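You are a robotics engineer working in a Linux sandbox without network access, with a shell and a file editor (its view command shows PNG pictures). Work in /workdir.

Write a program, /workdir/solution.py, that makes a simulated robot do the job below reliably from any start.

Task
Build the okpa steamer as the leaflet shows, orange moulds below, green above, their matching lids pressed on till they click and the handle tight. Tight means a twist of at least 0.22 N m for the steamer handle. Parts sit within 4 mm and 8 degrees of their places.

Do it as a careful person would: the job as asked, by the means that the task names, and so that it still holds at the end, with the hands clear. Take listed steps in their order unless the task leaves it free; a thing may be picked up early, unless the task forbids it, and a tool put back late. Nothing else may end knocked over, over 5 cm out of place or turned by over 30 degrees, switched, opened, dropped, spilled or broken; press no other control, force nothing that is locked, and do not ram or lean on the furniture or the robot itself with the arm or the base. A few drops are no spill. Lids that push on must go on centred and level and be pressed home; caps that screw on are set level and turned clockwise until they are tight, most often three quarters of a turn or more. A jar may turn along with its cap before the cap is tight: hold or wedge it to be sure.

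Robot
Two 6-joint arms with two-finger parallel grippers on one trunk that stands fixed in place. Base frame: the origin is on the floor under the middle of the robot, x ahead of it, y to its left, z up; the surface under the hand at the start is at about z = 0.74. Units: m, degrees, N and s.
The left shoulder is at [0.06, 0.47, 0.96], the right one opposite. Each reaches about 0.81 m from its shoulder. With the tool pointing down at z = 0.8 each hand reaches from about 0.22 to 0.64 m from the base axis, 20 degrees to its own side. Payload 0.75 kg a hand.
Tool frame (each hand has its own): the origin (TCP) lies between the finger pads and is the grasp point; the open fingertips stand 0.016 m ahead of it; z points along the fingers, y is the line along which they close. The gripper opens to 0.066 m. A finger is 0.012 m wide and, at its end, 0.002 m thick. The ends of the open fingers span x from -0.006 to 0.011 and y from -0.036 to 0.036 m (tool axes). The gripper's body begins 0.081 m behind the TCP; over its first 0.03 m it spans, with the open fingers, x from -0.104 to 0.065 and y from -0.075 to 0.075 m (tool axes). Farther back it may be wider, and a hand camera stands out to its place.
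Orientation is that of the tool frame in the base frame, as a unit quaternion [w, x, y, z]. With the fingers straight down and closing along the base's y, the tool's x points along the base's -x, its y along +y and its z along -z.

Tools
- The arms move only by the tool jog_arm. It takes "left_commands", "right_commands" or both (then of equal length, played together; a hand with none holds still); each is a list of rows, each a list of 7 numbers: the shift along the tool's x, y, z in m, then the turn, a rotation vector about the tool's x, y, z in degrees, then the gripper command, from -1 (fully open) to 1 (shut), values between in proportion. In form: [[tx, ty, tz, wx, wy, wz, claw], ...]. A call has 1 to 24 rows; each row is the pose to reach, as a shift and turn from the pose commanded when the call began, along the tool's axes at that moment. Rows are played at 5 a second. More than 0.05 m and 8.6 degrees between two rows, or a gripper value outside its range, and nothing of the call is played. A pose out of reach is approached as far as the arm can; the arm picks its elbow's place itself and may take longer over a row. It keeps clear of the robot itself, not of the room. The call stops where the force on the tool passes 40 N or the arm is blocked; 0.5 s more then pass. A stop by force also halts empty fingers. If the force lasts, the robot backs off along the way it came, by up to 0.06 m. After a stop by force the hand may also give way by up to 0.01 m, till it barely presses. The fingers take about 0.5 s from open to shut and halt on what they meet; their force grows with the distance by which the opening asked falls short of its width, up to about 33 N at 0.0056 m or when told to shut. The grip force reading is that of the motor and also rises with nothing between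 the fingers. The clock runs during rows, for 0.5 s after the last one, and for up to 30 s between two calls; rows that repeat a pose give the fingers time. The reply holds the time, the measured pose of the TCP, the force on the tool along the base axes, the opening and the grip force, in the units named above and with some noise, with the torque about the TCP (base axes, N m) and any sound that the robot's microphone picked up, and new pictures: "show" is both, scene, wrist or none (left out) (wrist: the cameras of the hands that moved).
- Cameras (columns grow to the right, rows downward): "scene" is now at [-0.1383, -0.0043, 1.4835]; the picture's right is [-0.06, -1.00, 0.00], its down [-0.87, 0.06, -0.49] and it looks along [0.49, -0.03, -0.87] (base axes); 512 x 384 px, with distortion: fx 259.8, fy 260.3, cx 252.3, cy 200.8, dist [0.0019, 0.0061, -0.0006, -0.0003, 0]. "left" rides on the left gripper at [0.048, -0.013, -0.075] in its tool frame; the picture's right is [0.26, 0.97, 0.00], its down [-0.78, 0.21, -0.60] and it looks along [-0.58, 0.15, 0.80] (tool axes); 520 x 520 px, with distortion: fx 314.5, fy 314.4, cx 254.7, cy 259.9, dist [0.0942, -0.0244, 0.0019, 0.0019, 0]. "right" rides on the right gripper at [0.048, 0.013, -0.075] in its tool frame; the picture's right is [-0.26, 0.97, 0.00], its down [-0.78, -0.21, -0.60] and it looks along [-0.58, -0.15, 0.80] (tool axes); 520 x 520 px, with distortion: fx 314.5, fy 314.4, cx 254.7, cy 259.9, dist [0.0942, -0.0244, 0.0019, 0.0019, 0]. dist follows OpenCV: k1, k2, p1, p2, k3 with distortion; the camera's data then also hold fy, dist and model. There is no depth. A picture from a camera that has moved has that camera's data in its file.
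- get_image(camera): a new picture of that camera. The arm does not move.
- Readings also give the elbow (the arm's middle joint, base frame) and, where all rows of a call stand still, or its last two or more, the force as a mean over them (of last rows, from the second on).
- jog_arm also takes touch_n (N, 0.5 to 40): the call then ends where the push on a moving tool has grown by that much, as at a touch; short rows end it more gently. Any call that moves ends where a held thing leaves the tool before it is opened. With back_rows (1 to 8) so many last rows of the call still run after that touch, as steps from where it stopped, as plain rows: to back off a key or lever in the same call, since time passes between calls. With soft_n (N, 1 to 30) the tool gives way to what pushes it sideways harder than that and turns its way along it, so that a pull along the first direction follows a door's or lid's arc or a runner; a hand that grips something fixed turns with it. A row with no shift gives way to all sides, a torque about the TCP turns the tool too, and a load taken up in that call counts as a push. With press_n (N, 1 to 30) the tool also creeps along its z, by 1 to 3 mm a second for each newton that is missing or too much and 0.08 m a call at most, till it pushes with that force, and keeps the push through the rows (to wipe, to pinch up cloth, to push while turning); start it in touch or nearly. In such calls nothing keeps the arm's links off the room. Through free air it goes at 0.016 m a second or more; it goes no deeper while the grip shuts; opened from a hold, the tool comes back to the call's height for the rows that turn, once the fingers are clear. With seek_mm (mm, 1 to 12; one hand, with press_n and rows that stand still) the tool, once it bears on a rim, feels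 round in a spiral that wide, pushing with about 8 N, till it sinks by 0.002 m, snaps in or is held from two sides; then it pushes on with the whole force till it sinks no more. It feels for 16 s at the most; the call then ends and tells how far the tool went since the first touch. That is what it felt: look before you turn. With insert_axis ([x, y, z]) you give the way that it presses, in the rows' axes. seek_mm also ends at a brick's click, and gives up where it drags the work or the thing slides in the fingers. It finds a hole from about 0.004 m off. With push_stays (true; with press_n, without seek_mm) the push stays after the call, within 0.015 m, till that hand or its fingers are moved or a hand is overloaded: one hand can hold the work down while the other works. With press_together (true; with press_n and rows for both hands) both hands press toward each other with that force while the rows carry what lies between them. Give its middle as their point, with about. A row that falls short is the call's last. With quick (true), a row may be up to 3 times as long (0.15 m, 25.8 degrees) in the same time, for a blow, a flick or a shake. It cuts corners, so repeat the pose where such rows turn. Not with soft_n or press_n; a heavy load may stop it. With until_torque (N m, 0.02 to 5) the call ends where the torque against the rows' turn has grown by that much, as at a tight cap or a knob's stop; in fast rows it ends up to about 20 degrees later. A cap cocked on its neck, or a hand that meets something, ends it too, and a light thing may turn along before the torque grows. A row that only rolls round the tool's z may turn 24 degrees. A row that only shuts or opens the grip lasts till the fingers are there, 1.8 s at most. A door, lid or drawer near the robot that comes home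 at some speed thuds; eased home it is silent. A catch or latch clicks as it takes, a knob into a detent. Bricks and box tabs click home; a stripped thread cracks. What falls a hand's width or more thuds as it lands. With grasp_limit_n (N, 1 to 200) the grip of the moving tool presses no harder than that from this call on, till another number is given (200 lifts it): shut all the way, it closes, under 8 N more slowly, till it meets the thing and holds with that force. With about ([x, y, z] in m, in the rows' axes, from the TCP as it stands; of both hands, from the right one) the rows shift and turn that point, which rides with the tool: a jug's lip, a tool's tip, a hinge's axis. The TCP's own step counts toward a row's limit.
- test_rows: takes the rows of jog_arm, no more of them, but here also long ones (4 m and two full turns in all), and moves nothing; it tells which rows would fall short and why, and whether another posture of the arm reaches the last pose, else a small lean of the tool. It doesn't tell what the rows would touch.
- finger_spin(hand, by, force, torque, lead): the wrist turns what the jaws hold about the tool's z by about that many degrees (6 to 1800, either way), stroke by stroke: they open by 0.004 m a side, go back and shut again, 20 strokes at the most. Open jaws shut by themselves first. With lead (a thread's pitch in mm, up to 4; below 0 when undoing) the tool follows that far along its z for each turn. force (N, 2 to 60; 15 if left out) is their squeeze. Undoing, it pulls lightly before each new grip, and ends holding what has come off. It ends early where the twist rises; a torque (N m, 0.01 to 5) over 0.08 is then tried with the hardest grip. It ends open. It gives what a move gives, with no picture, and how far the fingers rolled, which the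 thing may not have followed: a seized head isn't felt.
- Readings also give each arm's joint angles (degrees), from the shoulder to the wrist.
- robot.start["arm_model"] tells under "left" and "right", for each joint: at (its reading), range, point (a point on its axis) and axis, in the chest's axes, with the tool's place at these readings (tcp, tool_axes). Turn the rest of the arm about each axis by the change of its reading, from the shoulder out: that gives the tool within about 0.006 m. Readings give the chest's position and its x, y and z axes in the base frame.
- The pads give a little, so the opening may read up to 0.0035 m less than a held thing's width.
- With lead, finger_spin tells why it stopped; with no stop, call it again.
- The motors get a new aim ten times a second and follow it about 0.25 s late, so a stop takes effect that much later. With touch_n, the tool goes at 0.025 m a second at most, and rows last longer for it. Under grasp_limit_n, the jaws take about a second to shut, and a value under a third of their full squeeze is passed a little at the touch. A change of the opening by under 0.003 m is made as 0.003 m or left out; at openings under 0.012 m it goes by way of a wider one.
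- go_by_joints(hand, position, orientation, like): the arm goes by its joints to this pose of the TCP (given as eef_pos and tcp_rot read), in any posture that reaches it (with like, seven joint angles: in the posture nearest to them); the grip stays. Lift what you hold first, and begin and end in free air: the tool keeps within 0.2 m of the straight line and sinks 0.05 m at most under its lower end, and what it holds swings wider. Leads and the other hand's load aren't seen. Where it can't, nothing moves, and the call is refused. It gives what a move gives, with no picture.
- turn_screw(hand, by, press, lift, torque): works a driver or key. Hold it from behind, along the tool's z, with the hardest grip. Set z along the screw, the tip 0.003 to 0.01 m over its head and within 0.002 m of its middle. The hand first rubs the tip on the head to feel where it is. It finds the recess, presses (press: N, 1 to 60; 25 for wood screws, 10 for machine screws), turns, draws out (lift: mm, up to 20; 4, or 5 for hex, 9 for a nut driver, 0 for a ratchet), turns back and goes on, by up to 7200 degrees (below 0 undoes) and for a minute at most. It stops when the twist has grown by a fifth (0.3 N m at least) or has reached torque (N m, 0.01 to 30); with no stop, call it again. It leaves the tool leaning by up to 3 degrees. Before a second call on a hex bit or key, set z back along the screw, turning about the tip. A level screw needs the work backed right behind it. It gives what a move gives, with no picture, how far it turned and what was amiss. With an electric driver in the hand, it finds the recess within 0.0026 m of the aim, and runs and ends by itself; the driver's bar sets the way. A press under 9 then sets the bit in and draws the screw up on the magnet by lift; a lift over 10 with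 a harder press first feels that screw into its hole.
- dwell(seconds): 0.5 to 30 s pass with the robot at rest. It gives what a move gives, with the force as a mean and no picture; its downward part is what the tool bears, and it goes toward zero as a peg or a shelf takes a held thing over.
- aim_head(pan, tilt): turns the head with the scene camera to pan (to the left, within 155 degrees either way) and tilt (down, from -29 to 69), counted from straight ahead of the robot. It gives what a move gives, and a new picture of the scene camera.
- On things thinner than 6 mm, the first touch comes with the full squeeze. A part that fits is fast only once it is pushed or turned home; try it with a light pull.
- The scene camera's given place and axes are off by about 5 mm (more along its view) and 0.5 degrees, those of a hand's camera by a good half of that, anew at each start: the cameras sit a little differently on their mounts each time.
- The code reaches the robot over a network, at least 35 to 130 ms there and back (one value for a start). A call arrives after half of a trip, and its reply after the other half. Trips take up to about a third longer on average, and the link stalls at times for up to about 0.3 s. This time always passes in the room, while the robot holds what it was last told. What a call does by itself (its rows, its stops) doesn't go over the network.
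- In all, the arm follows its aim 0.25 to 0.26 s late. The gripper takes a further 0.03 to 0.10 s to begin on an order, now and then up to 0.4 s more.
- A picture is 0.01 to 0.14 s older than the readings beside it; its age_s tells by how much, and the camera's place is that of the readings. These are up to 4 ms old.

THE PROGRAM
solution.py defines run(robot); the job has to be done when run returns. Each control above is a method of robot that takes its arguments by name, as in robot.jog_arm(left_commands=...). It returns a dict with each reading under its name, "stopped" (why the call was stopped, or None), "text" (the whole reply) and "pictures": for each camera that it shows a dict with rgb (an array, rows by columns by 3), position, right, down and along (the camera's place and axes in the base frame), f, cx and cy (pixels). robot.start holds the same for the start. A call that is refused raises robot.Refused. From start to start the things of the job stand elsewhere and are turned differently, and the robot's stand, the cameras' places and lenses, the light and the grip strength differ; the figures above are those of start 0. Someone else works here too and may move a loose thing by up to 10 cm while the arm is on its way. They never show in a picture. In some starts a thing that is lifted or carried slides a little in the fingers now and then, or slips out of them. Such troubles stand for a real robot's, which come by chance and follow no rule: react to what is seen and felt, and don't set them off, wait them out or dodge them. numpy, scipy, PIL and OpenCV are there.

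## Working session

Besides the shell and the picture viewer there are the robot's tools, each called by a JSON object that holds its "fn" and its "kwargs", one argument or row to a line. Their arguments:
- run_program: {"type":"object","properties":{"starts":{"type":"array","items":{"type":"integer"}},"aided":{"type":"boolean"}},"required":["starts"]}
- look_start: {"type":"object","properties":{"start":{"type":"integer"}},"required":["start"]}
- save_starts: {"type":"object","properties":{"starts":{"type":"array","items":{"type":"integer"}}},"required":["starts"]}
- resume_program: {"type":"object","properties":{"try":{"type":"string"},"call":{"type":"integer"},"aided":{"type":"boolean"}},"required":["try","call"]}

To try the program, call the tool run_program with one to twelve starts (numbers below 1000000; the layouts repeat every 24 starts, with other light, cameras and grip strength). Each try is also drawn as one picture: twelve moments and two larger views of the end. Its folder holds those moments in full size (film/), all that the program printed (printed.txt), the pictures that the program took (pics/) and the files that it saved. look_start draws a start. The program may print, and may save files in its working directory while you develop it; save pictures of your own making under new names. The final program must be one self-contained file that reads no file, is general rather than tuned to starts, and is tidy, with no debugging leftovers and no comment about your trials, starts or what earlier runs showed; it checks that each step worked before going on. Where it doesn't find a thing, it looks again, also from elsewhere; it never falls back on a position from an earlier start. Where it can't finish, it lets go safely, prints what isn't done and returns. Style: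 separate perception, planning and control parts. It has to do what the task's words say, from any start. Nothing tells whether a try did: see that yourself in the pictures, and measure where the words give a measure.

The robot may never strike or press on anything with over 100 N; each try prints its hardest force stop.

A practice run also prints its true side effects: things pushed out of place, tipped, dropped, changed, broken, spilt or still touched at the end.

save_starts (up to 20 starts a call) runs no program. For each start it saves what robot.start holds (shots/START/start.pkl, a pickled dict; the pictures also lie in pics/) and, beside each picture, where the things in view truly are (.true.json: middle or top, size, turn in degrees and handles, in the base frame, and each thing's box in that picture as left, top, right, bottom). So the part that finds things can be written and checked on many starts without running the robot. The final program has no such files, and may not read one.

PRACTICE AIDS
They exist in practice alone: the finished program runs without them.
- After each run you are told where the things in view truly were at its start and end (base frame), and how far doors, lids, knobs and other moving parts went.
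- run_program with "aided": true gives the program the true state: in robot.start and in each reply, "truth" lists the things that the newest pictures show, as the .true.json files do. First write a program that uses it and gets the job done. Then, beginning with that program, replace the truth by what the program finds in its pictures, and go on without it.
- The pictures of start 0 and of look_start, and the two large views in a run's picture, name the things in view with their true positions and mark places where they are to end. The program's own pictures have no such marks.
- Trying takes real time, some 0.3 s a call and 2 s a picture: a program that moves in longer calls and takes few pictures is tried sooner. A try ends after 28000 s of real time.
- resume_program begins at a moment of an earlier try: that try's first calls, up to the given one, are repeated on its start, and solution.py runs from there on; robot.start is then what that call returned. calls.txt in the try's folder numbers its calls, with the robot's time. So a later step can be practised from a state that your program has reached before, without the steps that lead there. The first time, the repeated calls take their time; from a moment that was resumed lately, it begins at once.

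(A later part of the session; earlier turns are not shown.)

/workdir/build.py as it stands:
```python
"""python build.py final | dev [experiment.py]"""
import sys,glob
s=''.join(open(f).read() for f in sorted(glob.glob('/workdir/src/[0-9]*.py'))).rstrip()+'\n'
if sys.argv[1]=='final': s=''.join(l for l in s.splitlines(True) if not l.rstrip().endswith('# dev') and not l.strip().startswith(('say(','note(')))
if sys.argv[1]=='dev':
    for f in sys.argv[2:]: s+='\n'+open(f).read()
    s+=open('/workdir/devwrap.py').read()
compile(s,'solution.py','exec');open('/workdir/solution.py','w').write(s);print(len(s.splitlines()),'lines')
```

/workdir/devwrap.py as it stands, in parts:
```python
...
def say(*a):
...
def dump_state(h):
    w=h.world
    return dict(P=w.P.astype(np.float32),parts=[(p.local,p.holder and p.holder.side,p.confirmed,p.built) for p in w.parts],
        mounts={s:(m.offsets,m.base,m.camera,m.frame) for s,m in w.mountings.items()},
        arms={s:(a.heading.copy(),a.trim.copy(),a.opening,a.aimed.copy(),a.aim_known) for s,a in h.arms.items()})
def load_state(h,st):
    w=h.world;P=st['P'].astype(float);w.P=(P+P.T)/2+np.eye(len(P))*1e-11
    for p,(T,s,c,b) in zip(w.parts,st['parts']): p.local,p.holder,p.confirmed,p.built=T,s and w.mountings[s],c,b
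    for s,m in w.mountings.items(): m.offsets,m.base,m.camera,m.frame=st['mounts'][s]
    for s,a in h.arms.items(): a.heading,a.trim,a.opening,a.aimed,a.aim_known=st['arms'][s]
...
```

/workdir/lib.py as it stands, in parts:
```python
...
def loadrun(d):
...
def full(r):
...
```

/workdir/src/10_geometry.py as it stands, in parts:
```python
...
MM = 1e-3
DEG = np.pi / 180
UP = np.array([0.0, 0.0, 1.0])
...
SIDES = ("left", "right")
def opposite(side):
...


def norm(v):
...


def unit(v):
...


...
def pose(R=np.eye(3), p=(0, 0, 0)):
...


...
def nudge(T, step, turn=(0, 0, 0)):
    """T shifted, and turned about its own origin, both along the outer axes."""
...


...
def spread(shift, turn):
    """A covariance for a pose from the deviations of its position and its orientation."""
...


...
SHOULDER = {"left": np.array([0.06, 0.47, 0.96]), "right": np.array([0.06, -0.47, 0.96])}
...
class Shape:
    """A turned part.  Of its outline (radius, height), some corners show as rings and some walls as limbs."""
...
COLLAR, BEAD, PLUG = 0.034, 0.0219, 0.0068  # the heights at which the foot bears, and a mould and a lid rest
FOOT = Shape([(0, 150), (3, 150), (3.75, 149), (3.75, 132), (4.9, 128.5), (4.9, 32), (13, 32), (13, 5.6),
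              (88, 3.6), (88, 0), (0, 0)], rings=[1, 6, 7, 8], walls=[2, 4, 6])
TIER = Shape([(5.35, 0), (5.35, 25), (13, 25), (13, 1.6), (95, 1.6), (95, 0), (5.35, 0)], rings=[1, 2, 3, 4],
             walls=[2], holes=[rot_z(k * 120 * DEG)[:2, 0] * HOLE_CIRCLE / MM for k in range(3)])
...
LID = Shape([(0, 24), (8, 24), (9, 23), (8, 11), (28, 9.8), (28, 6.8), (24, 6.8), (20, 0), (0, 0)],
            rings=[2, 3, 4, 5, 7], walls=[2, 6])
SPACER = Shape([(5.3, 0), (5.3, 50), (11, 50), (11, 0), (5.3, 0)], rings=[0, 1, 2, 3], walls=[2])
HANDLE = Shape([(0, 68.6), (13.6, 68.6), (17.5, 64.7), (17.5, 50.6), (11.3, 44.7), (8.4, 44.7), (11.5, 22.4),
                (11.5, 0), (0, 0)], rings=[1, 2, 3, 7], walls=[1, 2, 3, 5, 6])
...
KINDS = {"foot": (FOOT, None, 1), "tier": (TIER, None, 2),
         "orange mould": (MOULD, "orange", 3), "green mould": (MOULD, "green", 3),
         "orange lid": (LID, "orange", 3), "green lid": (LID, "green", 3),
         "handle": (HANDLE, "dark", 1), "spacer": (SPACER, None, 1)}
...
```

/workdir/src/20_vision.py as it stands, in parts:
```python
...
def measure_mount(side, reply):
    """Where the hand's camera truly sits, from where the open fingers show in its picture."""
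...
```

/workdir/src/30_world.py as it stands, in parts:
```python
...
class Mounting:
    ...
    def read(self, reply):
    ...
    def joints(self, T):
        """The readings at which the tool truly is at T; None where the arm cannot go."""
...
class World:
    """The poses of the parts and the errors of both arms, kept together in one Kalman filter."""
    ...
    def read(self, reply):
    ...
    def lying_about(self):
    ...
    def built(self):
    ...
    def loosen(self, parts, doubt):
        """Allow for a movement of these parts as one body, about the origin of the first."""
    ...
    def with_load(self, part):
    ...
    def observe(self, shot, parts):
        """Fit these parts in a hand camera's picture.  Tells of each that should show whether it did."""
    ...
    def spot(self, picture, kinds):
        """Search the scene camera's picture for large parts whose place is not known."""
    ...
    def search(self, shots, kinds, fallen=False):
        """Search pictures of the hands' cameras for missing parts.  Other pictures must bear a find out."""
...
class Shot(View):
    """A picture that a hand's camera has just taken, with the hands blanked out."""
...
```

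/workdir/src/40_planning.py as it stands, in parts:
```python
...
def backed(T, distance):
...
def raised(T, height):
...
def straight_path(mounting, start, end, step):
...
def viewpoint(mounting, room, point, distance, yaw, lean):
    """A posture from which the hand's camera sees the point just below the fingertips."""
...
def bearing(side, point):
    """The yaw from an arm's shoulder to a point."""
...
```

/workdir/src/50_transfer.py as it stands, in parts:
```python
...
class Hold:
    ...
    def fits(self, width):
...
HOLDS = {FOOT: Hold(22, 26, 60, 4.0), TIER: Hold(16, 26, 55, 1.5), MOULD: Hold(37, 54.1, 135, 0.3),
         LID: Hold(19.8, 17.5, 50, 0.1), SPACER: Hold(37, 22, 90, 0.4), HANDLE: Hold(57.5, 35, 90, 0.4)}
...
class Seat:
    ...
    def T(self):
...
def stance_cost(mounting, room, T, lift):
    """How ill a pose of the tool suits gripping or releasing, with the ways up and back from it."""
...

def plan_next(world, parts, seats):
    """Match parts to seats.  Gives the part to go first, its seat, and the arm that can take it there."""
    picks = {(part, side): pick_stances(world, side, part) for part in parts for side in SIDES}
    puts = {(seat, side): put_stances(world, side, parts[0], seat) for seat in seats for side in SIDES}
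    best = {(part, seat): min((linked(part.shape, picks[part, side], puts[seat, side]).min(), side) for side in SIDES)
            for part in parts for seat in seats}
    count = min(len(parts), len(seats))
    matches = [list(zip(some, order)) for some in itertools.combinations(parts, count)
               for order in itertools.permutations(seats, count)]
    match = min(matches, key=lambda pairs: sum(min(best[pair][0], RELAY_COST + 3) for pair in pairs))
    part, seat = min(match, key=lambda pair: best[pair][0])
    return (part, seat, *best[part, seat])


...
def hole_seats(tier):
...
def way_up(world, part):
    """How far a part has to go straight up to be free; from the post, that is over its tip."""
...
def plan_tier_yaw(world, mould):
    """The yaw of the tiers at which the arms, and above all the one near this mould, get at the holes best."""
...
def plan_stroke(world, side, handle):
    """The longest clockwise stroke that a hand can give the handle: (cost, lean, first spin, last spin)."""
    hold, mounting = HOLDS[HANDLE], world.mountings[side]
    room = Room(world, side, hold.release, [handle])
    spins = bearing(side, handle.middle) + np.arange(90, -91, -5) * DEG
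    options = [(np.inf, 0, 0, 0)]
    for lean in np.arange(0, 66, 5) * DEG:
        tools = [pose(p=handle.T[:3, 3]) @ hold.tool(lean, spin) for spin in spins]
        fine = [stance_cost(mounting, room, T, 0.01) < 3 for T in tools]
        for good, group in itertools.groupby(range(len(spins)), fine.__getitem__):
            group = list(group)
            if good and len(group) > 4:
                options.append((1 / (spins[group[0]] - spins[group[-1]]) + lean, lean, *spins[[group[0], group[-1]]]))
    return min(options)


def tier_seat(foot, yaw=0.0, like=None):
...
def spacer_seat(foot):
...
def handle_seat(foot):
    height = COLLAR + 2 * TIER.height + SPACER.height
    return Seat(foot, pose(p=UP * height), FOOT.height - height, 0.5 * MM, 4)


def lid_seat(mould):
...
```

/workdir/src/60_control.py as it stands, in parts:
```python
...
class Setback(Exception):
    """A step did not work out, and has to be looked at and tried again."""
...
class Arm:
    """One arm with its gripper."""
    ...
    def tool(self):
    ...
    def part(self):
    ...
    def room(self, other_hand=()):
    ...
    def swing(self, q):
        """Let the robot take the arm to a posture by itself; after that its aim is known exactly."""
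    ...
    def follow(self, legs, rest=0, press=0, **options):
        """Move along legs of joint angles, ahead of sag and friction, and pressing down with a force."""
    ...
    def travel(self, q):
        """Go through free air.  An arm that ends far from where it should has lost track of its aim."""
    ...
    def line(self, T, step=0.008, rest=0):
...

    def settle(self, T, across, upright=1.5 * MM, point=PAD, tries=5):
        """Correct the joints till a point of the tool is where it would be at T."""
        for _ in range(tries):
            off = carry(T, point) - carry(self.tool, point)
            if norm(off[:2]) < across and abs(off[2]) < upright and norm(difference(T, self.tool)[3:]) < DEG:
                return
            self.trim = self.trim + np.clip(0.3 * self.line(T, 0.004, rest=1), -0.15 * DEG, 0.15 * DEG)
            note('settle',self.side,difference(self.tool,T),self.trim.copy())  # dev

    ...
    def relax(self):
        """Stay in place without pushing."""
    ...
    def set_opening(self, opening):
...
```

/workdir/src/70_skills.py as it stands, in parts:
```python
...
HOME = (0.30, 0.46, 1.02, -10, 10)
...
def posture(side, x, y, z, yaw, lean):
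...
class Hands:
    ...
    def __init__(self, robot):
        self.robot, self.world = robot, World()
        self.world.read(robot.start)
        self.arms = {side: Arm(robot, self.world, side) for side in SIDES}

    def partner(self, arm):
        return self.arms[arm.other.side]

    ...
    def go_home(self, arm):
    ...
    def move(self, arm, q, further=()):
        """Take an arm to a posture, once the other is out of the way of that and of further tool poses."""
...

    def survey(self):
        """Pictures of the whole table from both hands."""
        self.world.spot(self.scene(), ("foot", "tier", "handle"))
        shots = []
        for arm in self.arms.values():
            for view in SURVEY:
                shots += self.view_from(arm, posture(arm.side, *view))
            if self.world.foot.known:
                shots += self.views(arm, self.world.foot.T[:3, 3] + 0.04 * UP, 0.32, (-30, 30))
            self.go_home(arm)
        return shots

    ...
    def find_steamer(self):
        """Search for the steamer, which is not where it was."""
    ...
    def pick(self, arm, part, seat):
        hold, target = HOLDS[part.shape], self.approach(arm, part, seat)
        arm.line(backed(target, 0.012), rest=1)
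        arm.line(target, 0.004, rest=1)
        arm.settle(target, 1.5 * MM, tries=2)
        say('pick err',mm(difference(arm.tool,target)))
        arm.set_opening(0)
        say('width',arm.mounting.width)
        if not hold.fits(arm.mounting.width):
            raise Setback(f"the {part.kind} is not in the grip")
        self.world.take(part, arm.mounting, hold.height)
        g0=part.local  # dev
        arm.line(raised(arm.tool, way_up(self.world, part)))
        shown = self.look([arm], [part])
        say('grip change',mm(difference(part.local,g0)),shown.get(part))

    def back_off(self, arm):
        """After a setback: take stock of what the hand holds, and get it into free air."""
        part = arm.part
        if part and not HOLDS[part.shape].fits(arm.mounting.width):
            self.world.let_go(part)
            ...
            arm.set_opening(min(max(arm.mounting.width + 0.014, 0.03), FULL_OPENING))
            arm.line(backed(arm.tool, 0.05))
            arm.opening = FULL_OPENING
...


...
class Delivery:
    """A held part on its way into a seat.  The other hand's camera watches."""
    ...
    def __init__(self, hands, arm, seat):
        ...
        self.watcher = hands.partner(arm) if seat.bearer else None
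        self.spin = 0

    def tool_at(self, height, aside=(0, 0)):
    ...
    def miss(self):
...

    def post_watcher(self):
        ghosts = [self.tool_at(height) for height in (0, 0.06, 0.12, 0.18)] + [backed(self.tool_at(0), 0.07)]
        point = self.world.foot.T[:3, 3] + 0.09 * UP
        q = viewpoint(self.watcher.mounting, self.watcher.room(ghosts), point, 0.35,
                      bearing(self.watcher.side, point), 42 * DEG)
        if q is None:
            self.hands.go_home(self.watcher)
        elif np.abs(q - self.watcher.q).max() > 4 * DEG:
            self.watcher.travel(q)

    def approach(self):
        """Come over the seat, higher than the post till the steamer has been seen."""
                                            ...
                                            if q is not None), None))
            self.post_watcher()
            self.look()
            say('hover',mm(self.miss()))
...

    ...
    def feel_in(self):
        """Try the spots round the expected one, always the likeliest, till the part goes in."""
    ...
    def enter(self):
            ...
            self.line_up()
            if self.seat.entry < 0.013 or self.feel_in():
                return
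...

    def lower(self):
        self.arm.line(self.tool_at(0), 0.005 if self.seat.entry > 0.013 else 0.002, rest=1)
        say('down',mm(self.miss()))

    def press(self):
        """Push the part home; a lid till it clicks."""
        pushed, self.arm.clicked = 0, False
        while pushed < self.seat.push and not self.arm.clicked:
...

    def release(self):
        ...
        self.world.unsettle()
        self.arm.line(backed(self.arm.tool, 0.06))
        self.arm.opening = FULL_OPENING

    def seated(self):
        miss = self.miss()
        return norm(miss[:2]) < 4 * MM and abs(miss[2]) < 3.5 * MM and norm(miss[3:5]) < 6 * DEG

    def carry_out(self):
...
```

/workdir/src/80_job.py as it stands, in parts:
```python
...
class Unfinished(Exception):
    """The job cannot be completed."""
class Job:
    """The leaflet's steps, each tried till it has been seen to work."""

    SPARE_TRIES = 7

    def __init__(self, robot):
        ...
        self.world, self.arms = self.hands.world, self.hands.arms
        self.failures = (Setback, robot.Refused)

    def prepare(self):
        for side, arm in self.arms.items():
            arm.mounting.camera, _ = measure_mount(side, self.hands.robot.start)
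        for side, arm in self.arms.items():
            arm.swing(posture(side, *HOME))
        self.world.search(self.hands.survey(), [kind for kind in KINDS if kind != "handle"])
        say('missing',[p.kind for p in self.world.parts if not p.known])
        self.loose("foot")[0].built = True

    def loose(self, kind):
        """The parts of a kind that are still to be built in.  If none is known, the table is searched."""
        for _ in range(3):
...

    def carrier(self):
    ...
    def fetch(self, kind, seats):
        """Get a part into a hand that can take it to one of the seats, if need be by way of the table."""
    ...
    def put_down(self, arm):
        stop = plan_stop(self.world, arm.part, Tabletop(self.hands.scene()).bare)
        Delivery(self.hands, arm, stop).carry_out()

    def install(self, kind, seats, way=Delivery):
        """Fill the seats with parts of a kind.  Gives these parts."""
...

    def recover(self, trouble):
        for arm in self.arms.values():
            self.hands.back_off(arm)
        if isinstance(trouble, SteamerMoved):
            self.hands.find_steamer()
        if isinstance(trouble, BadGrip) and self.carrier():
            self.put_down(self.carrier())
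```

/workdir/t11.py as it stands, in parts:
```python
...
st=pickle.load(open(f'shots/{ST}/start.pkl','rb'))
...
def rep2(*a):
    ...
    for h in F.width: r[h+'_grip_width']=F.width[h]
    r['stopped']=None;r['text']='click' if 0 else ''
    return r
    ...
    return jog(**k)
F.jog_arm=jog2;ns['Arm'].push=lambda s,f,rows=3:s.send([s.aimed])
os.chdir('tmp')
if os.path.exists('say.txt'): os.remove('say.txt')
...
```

View /workdir/runs/017_start144/film.png

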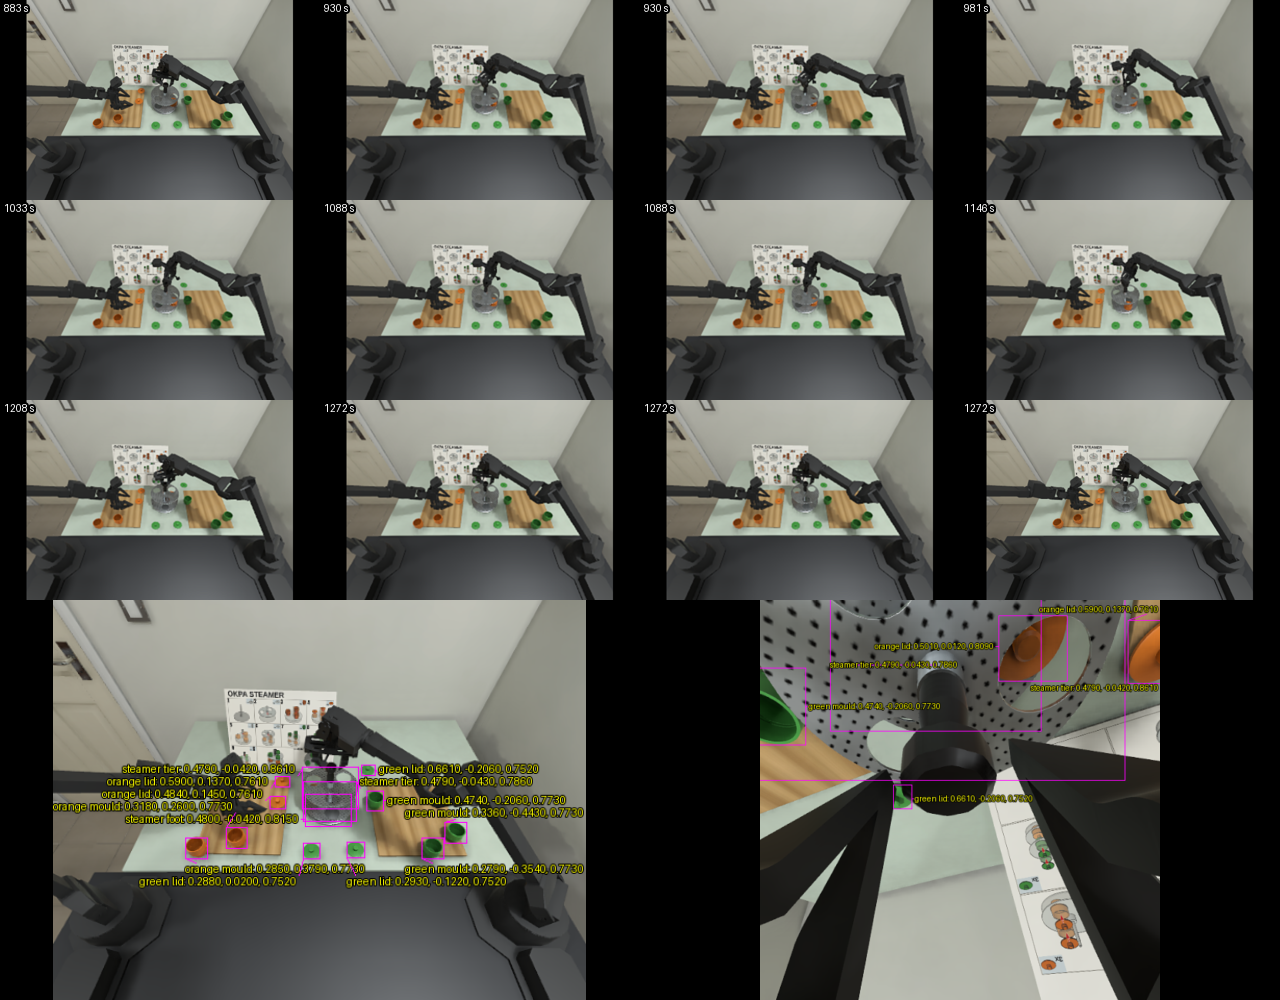

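```bash
cd /workdir; export OMP_NUM_THREADS=1 OPENBLAS_NUM_THREADS=1
python - <<'EOF'
import re
def sub(f,a,b,n=1):
    s=open(f).read(); assert s.count(a)>=1,(f,a); open(f,'w').write(s.replace(a,b) if n==0 else s.replace(a,b,n))
# control
sub('src/60_control.py','''    def settle(self, T, across''','''    def leave(self, T):
        """Go straight up or back to T; as far as the reach calls for it, the way bends toward the shoulder."""
        inward = unit((SHOULDER[self.side] - T[:3, 3]) * [1, 1, 0])
        ends = (nudge(T, inward * pull) for pull in (0, 0.005, 0.01, 0.02, 0.035))
        self.line(next((end for end in ends if straight_path(self.mounting, self.tool, end, 0.008)), T))

    def settle(self, T, across''')
f='src/70_skills.py'
sub(f,'arm.line(raised(arm.tool, way_up(self.world, part)))','arm.leave(raised(arm.tool, way_up(self.world, part)))',0)
sub(f,'arm.line(backed(arm.tool, 0.05))','arm.leave(backed(arm.tool, 0.05))')
sub(f,'self.arm.line(backed(self.arm.tool, 0.06))','self.arm.leave(backed(self.arm.tool, 0.06))')
sub(f,'''    def post_watcher(self):
        ghosts = [self.tool_at(height) for height in (0, 0.06, 0.12, 0.18)] + [backed(self.tool_at(0), 0.07)]
        point = self.world.foot.T[:3, 3] + 0.09 * UP
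        q = viewpoint(self.watcher.mounting, self.watcher.room(ghosts), point, 0.35,
                      bearing(self.watcher.side, point), 42 * DEG)
        if q is None:
            self.hands.go_home(self.watcher)
        elif np.abs(q - self.watcher.q).max() > 4 * DEG:
            self.watcher.travel(q)

''','')
sub(f,'''            self.post_watcher()
''','''            self.hands.watch(self.watcher, [self.tool_at(height) for height in (0, 0.06, 0.12, 0.18)]
                             + [backed(self.tool_at(0), 0.07)])
''')
sub(f,'''    def survey(self):''','''    def watch(self, arm, working):
        """Post a hand where it sees the steamer, clear of these poses of the working hand."""
        point = self.world.foot.T[:3, 3] + 0.09 * UP
        q = viewpoint(arm.mounting, arm.room(working), point, 0.35, bearing(arm.side, point), 42 * DEG)
        if q is None:
            self.go_home(arm)
        elif np.abs(q - arm.q).max() > 4 * DEG:
            arm.travel(q)

    def survey(self):''')
sub(f,'if self.seat.entry < 0.013 or self.feel_in():','if not self.narrow or self.feel_in():')
sub(f,'0.005 if self.seat.entry > 0.013 else 0.002','0.005 if self.seat.entry > 0.025 else 0.002')
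sub(f,'''        self.spin = 0
''','''        self.narrow = seat.bearer and self.part.shape is not LID
        self.spin, arm.clicked = 0, False
''')
sub(f,'pushed, self.arm.clicked = 0, False','pushed = 0')
sub(f,'''        return norm(miss[:2]) < 4 * MM and abs(miss[2]) < 3.5 * MM and norm(miss[3:5]) < 6 * DEG
''','''        in_line = not self.seat.like or abs(miss[5]) < 2.5 * DEG
        return in_line and norm(miss[:2]) < 4 * MM and abs(miss[2]) < 3.5 * MM and norm(miss[3:5]) < 6 * DEG
''')
open(f,'a').write('''

# ---- Screwing the handle down ------------------------------------------------------------------------

class Tightening:
    """A hand turns the handle clockwise, stroke by stroke, till it feels it tight."""

    TIGHT = 0.31  # N m: what the task asks for, and a margin for the error of the reading
    MOST_TURNS = 10

    def __init__(self, hands, handle):
        self.hands, self.world, self.handle, self.hold = hands, hands.world, handle, HOLDS[HANDLE]
        cost, self.lean, first, last, side = min((*plan_stroke(self.world, side, handle), side) for side in SIDES)
        say('stroke',side,self.lean/DEG,(first-last)/DEG)
        if np.isinf(cost):
            raise Setback("the handle cannot be reached")
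        self.arm, self.watcher = hands.arms[side], hands.arms[opposite(side)]
        self.spins = np.linspace(first, last, int((first - last) / (13 * DEG)) + 2)

    def tool_at(self, spin):
        return pose(p=self.handle.T[:3, 3]) @ self.hold.tool(self.lean, spin)

    def turn(self, start, end, press=0):
        spins = np.linspace(start, end, int(abs(end - start) / (4 * DEG)) + 2)[1:]
        path = [self.arm.mounting.joints(self.tool_at(spin)) for spin in spins]
        if any(q is None for q in path):
            raise Setback("the hand cannot turn round the handle")
        self.arm.follow([path], press=press)

    def stroke(self, press):
        """Turn in steps, and give after each the torque that is read against the turn."""
        for start, end in zip(self.spins, self.spins[1:]):
            self.turn(start, end, press)
            yield self.arm.reply[self.arm.side + "_ft_torque"][2]

    def look(self):
        self.world.loosen(self.world.with_load(self.world.foot), spread(np.array([2, 2, 0]) * MM, UP * DEG))
        self.world.loosen([self.handle], spread(np.array([0.3, 0.3, 0.5]) * MM, 0.5 * DEG))
        if not self.hands.look([self.watcher, self.arm], self.world.built()).get(self.handle):
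            raise SteamerMoved

    def reach(self):
        """Put the open jaws round the knob."""
        tools = [self.tool_at(spin) for spin in self.spins[::2]]
        self.arm.opening = self.hold.opening
        self.hands.move(self.arm, self.arm.mounting.joints(backed(tools[0], 0.06)), tools)
        self.hands.watch(self.watcher, tools)
        self.look()
        self.arm.line(self.tool_at(self.spins[0]), 0.004, rest=1)

    def work(self, friction, press):
        """One stroke with the knob in the grip.  Gives the twists that it met, each a mean of two readings."""
        self.arm.settle(self.tool_at(self.spins[0]), 1.2 * MM, tries=2)
        self.arm.set_opening(0)
        if not self.hold.fits(self.arm.mounting.width):
            raise Setback("the handle is not in the grip")
        twists, before = [], 0
        for spin, reading, idle in zip(self.spins[1:], self.stroke(press), friction):
            twists.append((before + reading - idle) / 2)
            before = reading - idle
            if twists[-1] > self.TIGHT:
                break
        self.arm.relax()
        self.arm.set_opening(self.hold.opening)
        self.look()
        self.turn(spin, self.spins[0])
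        return twists

    def gap(self):
        return self.handle.T[2, 3] - max(part.T[2, 3] for part in self.world.built() if part.shape is TIER) \\
            - TIER.height

    def carry_out(self):
        """An empty stroke shows the arm's own friction.  A steamer that turns along is pressed down harder."""
        self.reach()
        friction, press = list(self.stroke(0)), 3
        say('friction',friction)
        self.turn(self.spins[-1], self.spins[0])
        for _ in range(int(self.MOST_TURNS * 2 * np.pi / (self.spins[0] - self.spins[-1]))):
            twists = self.work(friction, press)
            say('twists',np.round(np.array(twists)*100).astype(int),'gap %.1f'%(self.gap()/MM),press)
            if twists[-1] > self.TIGHT:
                self.arm.leave(backed(self.arm.tool, 0.06))
                if self.gap() > 0.003:
                    raise Setback("the handle is stuck above the tier")
                return
            if np.median(twists) > 0.12:
                press = min(press + 5, 18)
        raise Unfinished("the handle does not get tight")
''')
f='src/50_transfer.py'
sub(f,'''    height = COLLAR + 2 * TIER.height + SPACER.height
''','''    """Where the handle rests before it is turned: on the start of the thread."""
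    height = COLLAR + 2 * TIER.height + SPACER.height + THREAD
''')
sub(f,'stance_cost(mounting, room, T, 0.01) < 3','stance_cost(mounting, room, T, 0.01) < 2')
sub(f,'''def plan_next(world, parts, seats):
    """Match parts to seats.  Gives the part to go first, its seat, and the arm that can take it there."""
''','''def plan_next(world, parts, seats):
    """Match parts to seats.  Gives the part to go first, its seat, and the arm that can take it there.

    A part that lies astray on the steamer goes before the others.
    """
    parts = [part for part in parts if norm((part.middle - world.foot.middle)[:2]) < FOOT.radius] or parts
''')
sub('src/10_geometry.py','''FOOT = Shape(''','''THREAD = 0.0065  # how far the handle is screwed down
FOOT = Shape(''')
f='src/80_job.py'
s=open(f).read()
i=s.index('    def install(self')
s=s[:i]+'''    def recover(self, trouble):
        for arm in self.arms.values():
            self.hands.back_off(arm)
        if isinstance(trouble, SteamerMoved):
            self.hands.find_steamer()
        if isinstance(trouble, BadGrip) and self.carrier():
            self.put_down(self.carrier())

    def persist(self, step):
        """Carry out a step; after each setback, put things in order and try again."""
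        trouble = None
        for _ in range(self.TRIES):
            try:
                if trouble:
                    self.recover(trouble)
                return step()
            except self.failures as failure:
                say('SETBACK',repr(failure))
                trouble = failure
        raise Unfinished(trouble)

    def install(self, kind, seats):
        """Fill the seats with parts of a kind.  Gives these parts."""
        def fill_one():
            if not self.carrier():
                self.seat = self.fetch(kind, [seat for seat in seats if not seat.part])
            Delivery(self.hands, self.carrier(), self.seat).carry_out()

        while not all(seat.part for seat in seats):
            self.persist(fill_one)
        return [seat.part for seat in seats]

    def fill(self, tier, colour):
        moulds = self.install(colour + " mould", hole_seats(tier))
        self.install(colour + " lid", [lid_seat(mould) for mould in moulds])

    def build(self):
        self.persist(self.prepare)
        foot = self.world.foot
        lower, = self.install("tier", [tier_seat(foot, plan_tier_yaw(self.world, self.loose("orange mould")[0]))])
        self.fill(lower, "orange")
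        self.install("spacer", [spacer_seat(foot)])
        upper, = self.install("tier", [tier_seat(foot, like=lower)])
        self.fill(upper, "green")
        handle, = self.install("handle", [handle_seat(foot)])
        self.persist(lambda: Tightening(self.hands, handle).carry_out())

    def clear_hands(self):
        """Put down what is held, and take both hands away from the work."""
        for arm in self.arms.values():
            self.hands.back_off(arm)
            if arm.part:
                self.put_down(arm)
        for arm in self.arms.values():
            self.hands.go_home(arm)


def run(robot):
    job = Job(robot)
    try:
        job.build()
        print("The steamer is built and its handle is tight.")
    except Unfinished as reason:
        left = [part.kind for part in job.world.parts if not part.built]
        print(f"Stopped because {reason}.  Not built in: {', '.join(left) or 'nothing'}.  The handle is not tight.")
    try:
        job.persist(job.clear_hands)
    except Unfinished as reason:
        print(f"The hands could not be cleared: {reason}.")
'''
s=s.replace('SPARE_TRIES = 7','TRIES = 7').replace('''        self.failures = (Setback, robot.Refused)
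''','''        self.failures, self.seat = (Setback, robot.Refused), None
''').replace('''.bare)
        Delivery(self.hands, arm, stop).carry_out()''','''.bare)
        if stop is None:
            raise Setback(f"there is no place to put the {arm.part.kind} down")
        Delivery(self.hands, arm, stop).carry_out()''')
open(f,'w').write(s)
f='devwrap.py'
sub(f,'(p.local,p.holder and p.holder.side,p.confirmed,p.built) for p in w.parts]','(p.local,p.holder and p.holder.side,p.confirmed,p.built) for p in w.parts],bearers=[p.bearer and w.parts.index(p.bearer) for p in w.parts]')
sub(f,'''    for s,m in w.mountings.items(): m.offsets,m.base,m.camera,m.frame=st''','''    for p,b in zip(w.parts,st.get('bearers',[])): p.bearer=None if b is None else w.parts[b]
    for s,m in w.mountings.items(): m.offsets,m.base,m.camera,m.frame=st''')
EOF
python build.py dev; sed -i "s/r\['text'\]='click' if 0 else ''/r['text']='';r['left_ft_torque']=r['right_ft_torque']=[0,0,.5*(F.width['left']<.04 or F.width['right']<.04)]/; s/ns\['Arm'\].push=lambda s,f,rows=3:s.send(\[s.aimed\])/ns['Arm'].push=lambda s,f,rows=3:(s.send([s.aimed]),setattr(s,'clicked',f==3 and s.part.kind.endswith('lid')))/" t11.py; time python t11.py 0; grep -E "=====|SETB|relay|stroke|twists|Trace|Error" tmp/say.txt | cut -c1-150
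```

```text
2024 lines
Stopped because the tier does not go into its seat.  Not built in: tier, tier, orange mould, orange mould, orange mould, green mould, green mould, green mould, orange lid, orange lid, orange lid, green lid, green lid, green lid, handle, spacer.  The handle is not tight.
calls 1142 real 65 cpu 48
rows 4657
#46 ===== tier left 1.2
#187 SETBACK BadGrip('the tier does not go into its seat')
#203 ===== tier left 1.2
#343 SETBACK BadGrip('the tier does not go into its seat')
#359 ===== tier left 1.2
#499 SETBACK BadGrip('the tier does not go into its seat')
#515 ===== tier left 1.2
#655 SETBACK BadGrip('the tier does not go into its seat')
#671 ===== tier left 1.2
#811 SETBACK BadGrip('the tier does not go into its seat')
#827 ===== tier left 1.2
#967 SETBACK BadGrip('the tier does not go into its seat')
#983 ===== tier left 1.2
#1123 SETBACK BadGrip('the tier does not go into its seat')
real	1m7.659s
user	0m47.746s
sys	0m1.312s
```

```bash
cd /workdir; export OMP_NUM_THREADS=1 OPENBLAS_NUM_THREADS=1
cat > ed.py <<'EOF'
def sub(f,a,b,n=1):
    f=f if '.' in f else __import__('glob').glob('/workdir/src/%s*.py'%f)[0]
    s=open(f).read(); assert s.count(a)>=1,(f,a); open(f,'w').write(s.replace(a,b) if n==0 else s.replace(a,b,n))
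def between(f,a,b,new):
    f=f if '.' in f else __import__('glob').glob('/workdir/src/%s*.py'%f)[0]
    s=open(f).read(); i=s.index(a); j=s.index(b,i+1) if b else len(s); open(f,'w').write(s[:i]+new+s[j:])
EOF
python - <<'EOF'
from ed import *
between('80','    def prepare(self):','    def loose(','''    def prepare(self):
        """Find the parts.  Gives the lower tier's seat."""
        for side, arm in self.arms.items():
            arm.swing(posture(side, *HOME))
        self.world.search(self.hands.survey(), [kind for kind in KINDS if kind != "handle"])
        say('missing',[p.kind for p in self.world.parts if not p.known])
        foot, mould = self.loose("foot")[0], self.loose("orange mould")[0]
        foot.built = True
        return tier_seat(foot, plan_tier_yaw(self.world, mould))

''')
sub('80','''        self.persist(self.prepare)
        foot = self.world.foot
        lower, = self.install("tier", [tier_seat(foot, plan_tier_yaw(self.world, self.loose("orange mould")[0]))])
''','''        foot = self.world.foot
        lower, = self.install("tier", [self.persist(self.prepare)])
''')
sub('70','''        self.arms = {side: Arm(robot, self.world, side) for side in SIDES}
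''','''        self.arms = {side: Arm(robot, self.world, side) for side in SIDES}
        for side, mounting in self.world.mountings.items():
            mounting.camera, _ = measure_mount(side, robot.start)
''')
sub('t11.py',"os.chdir('tmp')","ns['Delivery'].dip=lambda s,a:True\nos.chdir('tmp')")
EOF
python build.py dev; time python t11.py 0; grep -E "=====|SETB|relay|stroke|twists|Trace|Error" tmp/say.txt | cut -c1-150
```

```text
2026 lines
Stopped because the handle is stuck above the tier.  Not built in: nothing.  The handle is not tight.
calls 572 real 115 cpu 98
rows 3896
#46 ===== tier left 1.2
#70 ===== orange mould left 0.3
#90 ===== orange mould right 0.8
#115 ===== orange mould left 1.6
#137 ===== orange lid left 0.2
#158 ===== orange lid left 0.5
#178 ===== orange lid right 1.0
#204 ===== spacer left 0.4
#225 ===== tier right 0.0
#250 ===== green mould right 0.0
#270 ===== green mould right 0.8
#290 ===== green mould right 0.9
#310 ===== green lid right 0.2
#335 ===== green lid right 0.2
#357 ===== green lid right 0.3
#378 ===== handle right 0.4
#397 stroke right 14.999999999999998 110.0
#419 twists [25 50] gap 6.5 3
#420 SETBACK Setback('the handle is stuck above the tier')
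#422 stroke right 14.999999999999998 110.0
#443 twists [25 50] gap 6.5 3
#444 SETBACK Setback('the handle is stuck above the tier')
#446 stroke right 14.999999999999998 110.0
#467 twists [25 50] gap 6.5 3
#468 SETBACK Setback('the handle is stuck above the tier')
#470 stroke right 14.999999999999998 110.0
#491 twists [25 50] gap 6.5 3
#492 SETBACK Setback('the handle is stuck above the tier')
#494 stroke right 14.999999999999998 110.0
#515 twists [25 50] gap 6.5 3
#516 SETBACK Setback('the handle is stuck above the tier')
#518 stroke right 14.999999999999998 110.0
#539 twists [25 50] gap 6.5 3
#540 SETBACK Setback('the handle is stuck above the tier')
#542 stroke right 14.999999999999998 110.0
#563 twists [25 50] gap 6.5 3
#564 SETBACK Setback('the handle is stuck above the tier')
real	1m55.341s
user	1m37.287s
sys	0m0.899s
```

{"fn": "run_program", "kwargs": {
  "starts": [168,169,170,171,172,173,174,175,176,177,178,179],
  "aided": true
}}

```text
start 168: the simulator could not run this start; take another

start 169: the simulator could not run this start; take another

start 170: the simulator could not run this start; take another

start 171: the simulator could not run this start; take another

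start 172: the program did not end by itself; ended at 124 s after 47 calls; force stops 0; side effects: none; picture: runs/018_start172/film.png
truly, at the start (base frame, m): steamer foot middle [0.557, 0.063, 0.815], turned -102.0 degrees; steamer tier middle [0.552, 0.392, 0.761], turned 0.0 degrees; orange mould middle [0.343, 0.202, 0.768], turned 0.0 degrees; orange mould middle [0.395, 0.585, 0.764], turned -61.0 degrees; orange mould middle [0.363, 0.47, 0.773], turned -152.0 degrees; steamer tier middle [0.6, -0.311, 0.761], turned -24.0 degrees; green mould middle [0.373, -0.392, 0.77], turned -96.0 degrees; green mould middle [0.321, -0.25, 0.773], turned 147.0 degrees; green mould middle [0.299, -0.144, 0.77], turned 59.0 degrees; spacer tube middle [0.37, 0.346, 0.774], turned 82.0 degrees; orange lid middle [0.647, 0.221, 0.757], turned 176.0 degrees; orange lid middle [0.538, 0.234, 0.761], turned -59.0 degrees; orange lid middle [0.426, 0.231, 0.761], turned 67.0 degrees; green lid middle [0.377, 0.073, 0.752], turned 144.0 degrees; green lid middle [0.527, -0.088, 0.758], turned 98.0 degrees; green lid middle [0.429, -0.302, 0.761], turned 0.0 degrees
truly, at the end (base frame, m): steamer foot middle [0.557, 0.063, 0.815], turned -102.0 degrees; steamer tier middle [0.552, 0.392, 0.761], turned 0.0 degrees; orange mould middle [0.343, 0.202, 0.768], turned 0.0 degrees; orange mould middle [0.395, 0.585, 0.764], turned -61.0 degrees; orange mould middle [0.363, 0.47, 0.773], turned -152.0 degrees; steamer tier middle [0.6, -0.311, 0.761], turned -24.0 degrees; green mould middle [0.373, -0.392, 0.77], turned -96.0 degrees; green mould middle [0.321, -0.25, 0.773], turned 147.0 degrees; green mould middle [0.299, -0.144, 0.77], turned 59.0 degrees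; spacer tube middle [0.37, 0.346, 0.774], turned 82.0 degrees; orange lid middle [0.647, 0.221, 0.757], turned 176.0 degrees; orange lid middle [0.538, 0.234, 0.761], turned -59.0 degrees; orange lid middle [0.426, 0.231, 0.761], turned 67.0 degrees; green lid middle [0.377, 0.073, 0.752], turned 144.0 degrees; green lid middle [0.527, -0.088, 0.758], turned 98.0 degrees; green lid middle [0.429, -0.302, 0.761], turned 0.0 degrees

start 173: the simulator could not run this start; take another

start 174: the simulator could not run this start; take another

start 175: the simulator could not run this start; take another

start 176: the program did not end by itself; ended at 122 s after 46 calls; force stops 0; side effects: none; picture: runs/018_start176/film.png
truly, at the start (base frame, m): steamer foot middle [0.525, 0.135, 0.815], turned -88.0 degrees; steamer tier middle [0.394, 0.574, 0.759], turned 11.0 degrees; orange mould middle [0.316, 0.315, 0.77], turned -125.0 degrees; orange mould middle [0.364, 0.417, 0.773], turned -88.0 degrees; orange mould middle [0.432, 0.292, 0.773], turned -41.0 degrees; steamer tier middle [0.58, -0.284, 0.761], turned 133.0 degrees; green mould middle [0.377, -0.383, 0.764], turned 172.0 degrees; green mould middle [0.449, -0.085, 0.773], turned -97.0 degrees; green mould middle [0.362, -0.136, 0.773], turned 97.0 degrees; spacer tube middle [0.551, 0.416, 0.774], turned 167.0 degrees; orange lid middle [0.657, 0.285, 0.761], turned 3.0 degrees; orange lid middle [0.571, 0.318, 0.761], turned -28.0 degrees; orange lid middle [0.379, 0.086, 0.752], turned 73.0 degrees; green lid middle [0.65, -0.024, 0.756], turned -18.0 degrees; green lid middle [0.39, -0.27, 0.761], turned 177.0 degrees; green lid middle [0.353, -0.03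, 0.757], turned 107.0 degrees
truly, at the end (base frame, m): steamer foot middle [0.525, 0.135, 0.815], turned -88.0 degrees; steamer tier middle [0.394, 0.574, 0.759], turned 11.0 degrees; orange mould middle [0.316, 0.315, 0.77], turned -125.0 degrees; orange mould middle [0.364, 0.417, 0.773], turned -88.0 degrees; orange mould middle [0.432, 0.292, 0.773], turned -41.0 degrees; steamer tier middle [0.58, -0.284, 0.761], turned 133.0 degrees; green mould middle [0.377, -0.383, 0.764], turned 172.0 degrees; green mould middle [0.449, -0.085, 0.773], turned -97.0 degrees; green mould middle [0.362, -0.136, 0.773], turned 97.0 degrees; spacer tube middle [0.551, 0.416, 0.774], turned 167.0 degrees; orange lid middle [0.657, 0.285, 0.761], turned 3.0 degrees; orange lid middle [0.571, 0.318, 0.761], turned -28.0 degrees; orange lid middle [0.379, 0.086, 0.752], turned 73.0 degrees; green lid middle [0.65, -0.024, 0.756], turned -18.0 degrees; green lid middle [0.39, -0.27, 0.761], turned 177.0 degrees; green lid middle [0.353, -0.03, 0.757], turned 107.0 degrees

start 177: the simulator could not run this start; take another

start 178: the program did not end by itself; ended at 124 s after 47 calls; force stops 0; side effects: none; picture: runs/018_start178/film.png
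truly, at the start (base frame, m): steamer foot middle [0.512, 0.042, 0.815], turned -92.0 degrees; steamer tier middle [0.501, 0.483, 0.761], turned -125.0 degrees; orange mould middle [0.324, 0.51, 0.768], turned 168.0 degrees; orange mould middle [0.297, 0.36, 0.773], turned -91.0 degrees; orange mould middle [0.298, 0.246, 0.773], turned -21.0 degrees; steamer tier middle [0.536, -0.275, 0.761], turned 178.0 degrees; green mould middle [0.337, -0.39, 0.77], turned -58.0 degrees; green mould middle [0.277, -0.046, 0.764], turned -169.0 degrees; green mould middle [0.372, -0.032, 0.764], turned 176.0 degrees; spacer tube middle [0.294, 0.052, 0.765], turned 61.0 degrees; orange lid middle [0.576, 0.211, 0.761], turned -48.0 degrees; orange lid middle [0.333, 0.13, 0.752], turned 48.0 degrees; orange lid middle [0.445, 0.211, 0.761], turned 105.0 degrees; green lid middle [0.565, -0.133, 0.761], turned -91.0 degrees; green lid middle [0.47, -0.114, 0.761], turned 138.0 degrees; green lid middle [0.335, -0.243, 0.761], turned 130.0 degrees
truly, at the end (base frame, m): steamer foot middle [0.512, 0.042, 0.815], turned -92.0 degrees; steamer tier middle [0.501, 0.483, 0.761], turned -125.0 degrees; orange mould middle [0.324, 0.51, 0.768], turned 168.0 degrees; orange mould middle [0.297, 0.36, 0.773], turned -91.0 degrees; orange mould middle [0.298, 0.246, 0.773], turned -21.0 degrees; steamer tier middle [0.536, -0.275, 0.761], turned 178.0 degrees; green mould middle [0.337, -0.39, 0.77], turned -58.0 degrees; green mould middle [0.277, -0.046, 0.764], turned -169.0 degrees; green mould middle [0.372, -0.032, 0.764], turned 176.0 degrees; spacer tube middle [0.294, 0.052, 0.765], turned 61.0 degrees; orange lid middle [0.576, 0.211, 0.761], turned -48.0 degrees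; orange lid middle [0.333, 0.13, 0.752], turned 48.0 degrees; orange lid middle [0.445, 0.211, 0.761], turned 105.0 degrees; green lid middle [0.565, -0.133, 0.761], turned -91.0 degrees; green lid middle [0.47, -0.114, 0.761], turned 138.0 degrees; green lid middle [0.335, -0.243, 0.761], turned 130.0 degrees

start 179: the simulator could not run this start; take another
```

```bash
cd /workdir; ls -la runs/018_start172 | head -20; cat runs/018_start172/printed.txt | tail; tail -3 runs/018_start172/calls.txt; cat runs/018_start172/say.txt; free -m; df -h /workdir /tmp; ps aux --sort=-rss | head -8 | cut -c1-200; ls runs | tail -5; cat /sys/fs/cgroup/memory.max /sys/fs/cgroup/memory.events 2>/dev/null
```

```text
total 1196
drwxr-xr-x  4 agent agent    4096 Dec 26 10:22 .
drwxr-xr-x 48 agent agent    4096 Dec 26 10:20 ..
-rw-r--r--  1 agent agent     852 Jan  1  1970 calls.txt
drwxr-xr-x  2 agent agent    4096 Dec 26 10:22 film
-rw-r--r--  1 agent agent 1105920 Jan  1  1970 film.png
drwxr-xr-x  2 agent agent    4096 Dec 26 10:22 pics
-rw-r--r--  1 agent agent       0 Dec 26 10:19 printed.txt
-rw-r--r--  1 agent agent   95996 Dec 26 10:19 solution.py
45 116.0 s jog_arm
46 121.3 s jog_arm
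47 124.3 s jog_arm
               total        used        free      shared  buff/cache   available
Mem:            3984         286        3785          13          74        3698
Swap:              0           0           0
Filesystem      Size  Used Avail Use% Mounted on
/dev/vda        252G  2.6G   79G   4% /
/dev/vda        252G  2.6G   79G   4% /
USER       PID %CPU %MEM    VSZ   RSS TTY      STAT START   TIME COMMAND
root         1  0.3  0.3  68868 14676 ?        S<Ll 06:16   0:58 /process_api --firecracker-init --addr 0.0.0.0:2024 --max-ws-buffer-size 32768 --block-local-connections --log-vsock-port 5002 --contro
agent    15164  0.0  0.1   7112  4220 ?        R    10:32   0:00 ps aux --sort=-rss
agent      444  0.0  0.0   6144  3408 ?        Ss   06:16   0:00 bash /dev/fd/3
agent    15152  0.0  0.0   6144  3400 ?        S    10:32   0:00 bash /dev/fd/3
agent    15165  0.0  0.0   7696  3188 ?        S    10:32   0:00 head -8
agent    15153  0.0  0.0   5884  2912 ?        S    10:32   0:00 bash /dev/fd/3
018_start175
018_start176
018_start177
018_start178
018_start179cat: runs/018_start172/say.txt: No such file or directory
```

```bash
cd /workdir; for d in runs/018_*; do echo $d $(ls $d) $(wc -l < $d/calls.txt 2>/dev/null) $(ls $d/pics 2>/dev/null| wc -l); done; ls -la --time-style=full-iso runs/018_start168 runs/018_start172/pics | head -30; dmesg 2>/dev/null | tail -5; grep -c . runs/010_start100/calls.txt; cat runs/010_start100/printed.txt | tail -2; cat runs/012_start144/printed.txt | tail -2
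```

```text
runs/018_start168 pics printed.txt solution.py 44
runs/018_start169 pics printed.txt solution.py 44
runs/018_start170 pics printed.txt solution.py 44
runs/018_start171 pics printed.txt solution.py 44
runs/018_start172 calls.txt film film.png pics printed.txt solution.py 47 44
runs/018_start173 pics printed.txt solution.py 44
runs/018_start174 pics printed.txt solution.py 44
runs/018_start175 pics printed.txt solution.py 44
runs/018_start176 calls.txt film film.png pics printed.txt solution.py 46 44
runs/018_start177 pics printed.txt solution.py 44
runs/018_start178 calls.txt film film.png pics printed.txt solution.py 47 44
runs/018_start179 pics printed.txt say.txt solution.py 44
runs/018_start168:
total 112
drwxr-xr-x  4 agent agent  4096 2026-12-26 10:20:33.391038460 +0000 .
drwxr-xr-x 48 agent agent  4096 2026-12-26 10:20:33.603038469 +0000 ..
drwxr-xr-x  2 agent agent  4096 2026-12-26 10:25:48.463051749 +0000 .link
drwxr-xr-x  2 agent agent  4096 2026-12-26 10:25:39.067051353 +0000 pics
-rw-r--r--  1 agent agent     0 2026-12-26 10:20:33.191900744 +0000 printed.txt
-rw-r--r--  1 agent agent 95996 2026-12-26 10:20:32.323133643 +0000 solution.py

runs/018_start172/pics:
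total 7196
drwxr-xr-x 2 agent agent   4096 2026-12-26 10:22:00.593063778 +0000 .
drwxr-xr-x 4 agent agent   4096 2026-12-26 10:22:38.891043753 +0000 ..
-rw-r--r-- 1 agent agent    274 1970-01-01 00:00:00.000000000 +0000 000_left.json
-rw-r--r-- 1 agent agent 326983 1970-01-01 00:00:00.000000000 +0000 000_left.png
-rw-r--r-- 1 agent agent    278 1970-01-01 00:00:00.000000000 +0000 000_right.json
-rw-r--r-- 1 agent agent 359434 1970-01-01 00:00:00.000000000 +0000 000_right.png
-rw-r--r-- 1 agent agent    278 1970-01-01 00:00:00.000000000 +0000 000_scene.json
-rw-r--r-- 1 agent agent 300218 1970-01-01 00:00:00.000000000 +0000 000_scene.png
-rw-r--r-- 1 agent agent    273 1970-01-01 00:00:00.000000000 +0000 003_scene.json
-rw-r--r-- 1 agent agent 295452 1970-01-01 00:00:00.000000000 +0000 003_scene.png
-rw-r--r-- 1 agent agent    276 1970-01-01 00:00:00.000000000 +0000 007_left.json
-rw-r--r-- 1 agent agent 282124 1970-01-01 00:00:00.000000000 +0000 007_left.png
-rw-r--r-- 1 agent agent    276 1970-01-01 00:00:00.000000000 +0000 010_left.json
-rw-r--r-- 1 agent agent 316036 1970-01-01 00:00:00.000000000 +0000 010_left.png
-rw-r--r-- 1 agent agent    277 1970-01-01 00:00:00.000000000 +0000 012_left.json
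-rw-r--r-- 1 agent agent 322024 1970-01-01 00:00:00.000000000 +0000 012_left.png
-rw-r--r-- 1 agent agent    275 1970-01-01 00:00:00.000000000 +0000 015_left.json
-rw-r--r-- 1 agent agent 311870 1970-01-01 00:00:00.000000000 +0000 015_left.png
-rw-r--r-- 1 agent agent    273 1970-01-01 00:00:00.000000000 +0000 018_left.json
34

calls 36 real 187 cpu 7
calls 368 real 1183 cpu 94bash: runs/018_start168/calls.txt: No such file or directory
bash: runs/018_start169/calls.txt: No such file or directory
bash: runs/018_start170/calls.txt: No such file or directory
bash: runs/018_start171/calls.txt: No such file or directory
bash: runs/018_start173/calls.txt: No such file or directory
bash: runs/018_start174/calls.txt: No such file or directory
bash: runs/018_start175/calls.txt: No such file or directory
bash: runs/018_start177/calls.txt: No such file or directory
bash: runs/018_start179/calls.txt: No such file or directory
```

```bash
cd /workdir; export OMP_NUM_THREADS=1 OPENBLAS_NUM_THREADS=1; cat > t18.py <<'EOF'
# replay survey of a run offline; peak memory
from lib import *
import resource
def rss(): return resource.getrusage(resource.RUSAGE_SELF).ru_maxrss//1024
log,notes=loadrun(sys.argv[1]);print('base',rss());t=time.process_time()
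w=World();st=full(log[0][2]);w.read(st)
for s,m in w.mountings.items(): m.camera,_=measure_mount(s,st)
shots=[]
for n,k,r in log[1:48]:
    if not isinstance(r,dict): continue
    if 'left_eef_pos' in r: w.read(r)
    for c,p in full(r).get('pictures',{}).items():
        if c=='scene': w.spot(p,('foot','tier','handle'))
        else: shots.append(Shot(w,c,p));w.observe(shots[-1],w.lying_about())
print(len(shots),'shots',rss(),time.process_time()-t)
w.search(shots,[k for k in KINDS if k!='handle']);print('search',rss(),time.process_time()-t,[p.kind for p in w.parts if not p.known])
EOF
python t18.py 012_start144
```

```text
base 92
18 shots 381 8.613583520999999
search 613 25.045957083 []
```

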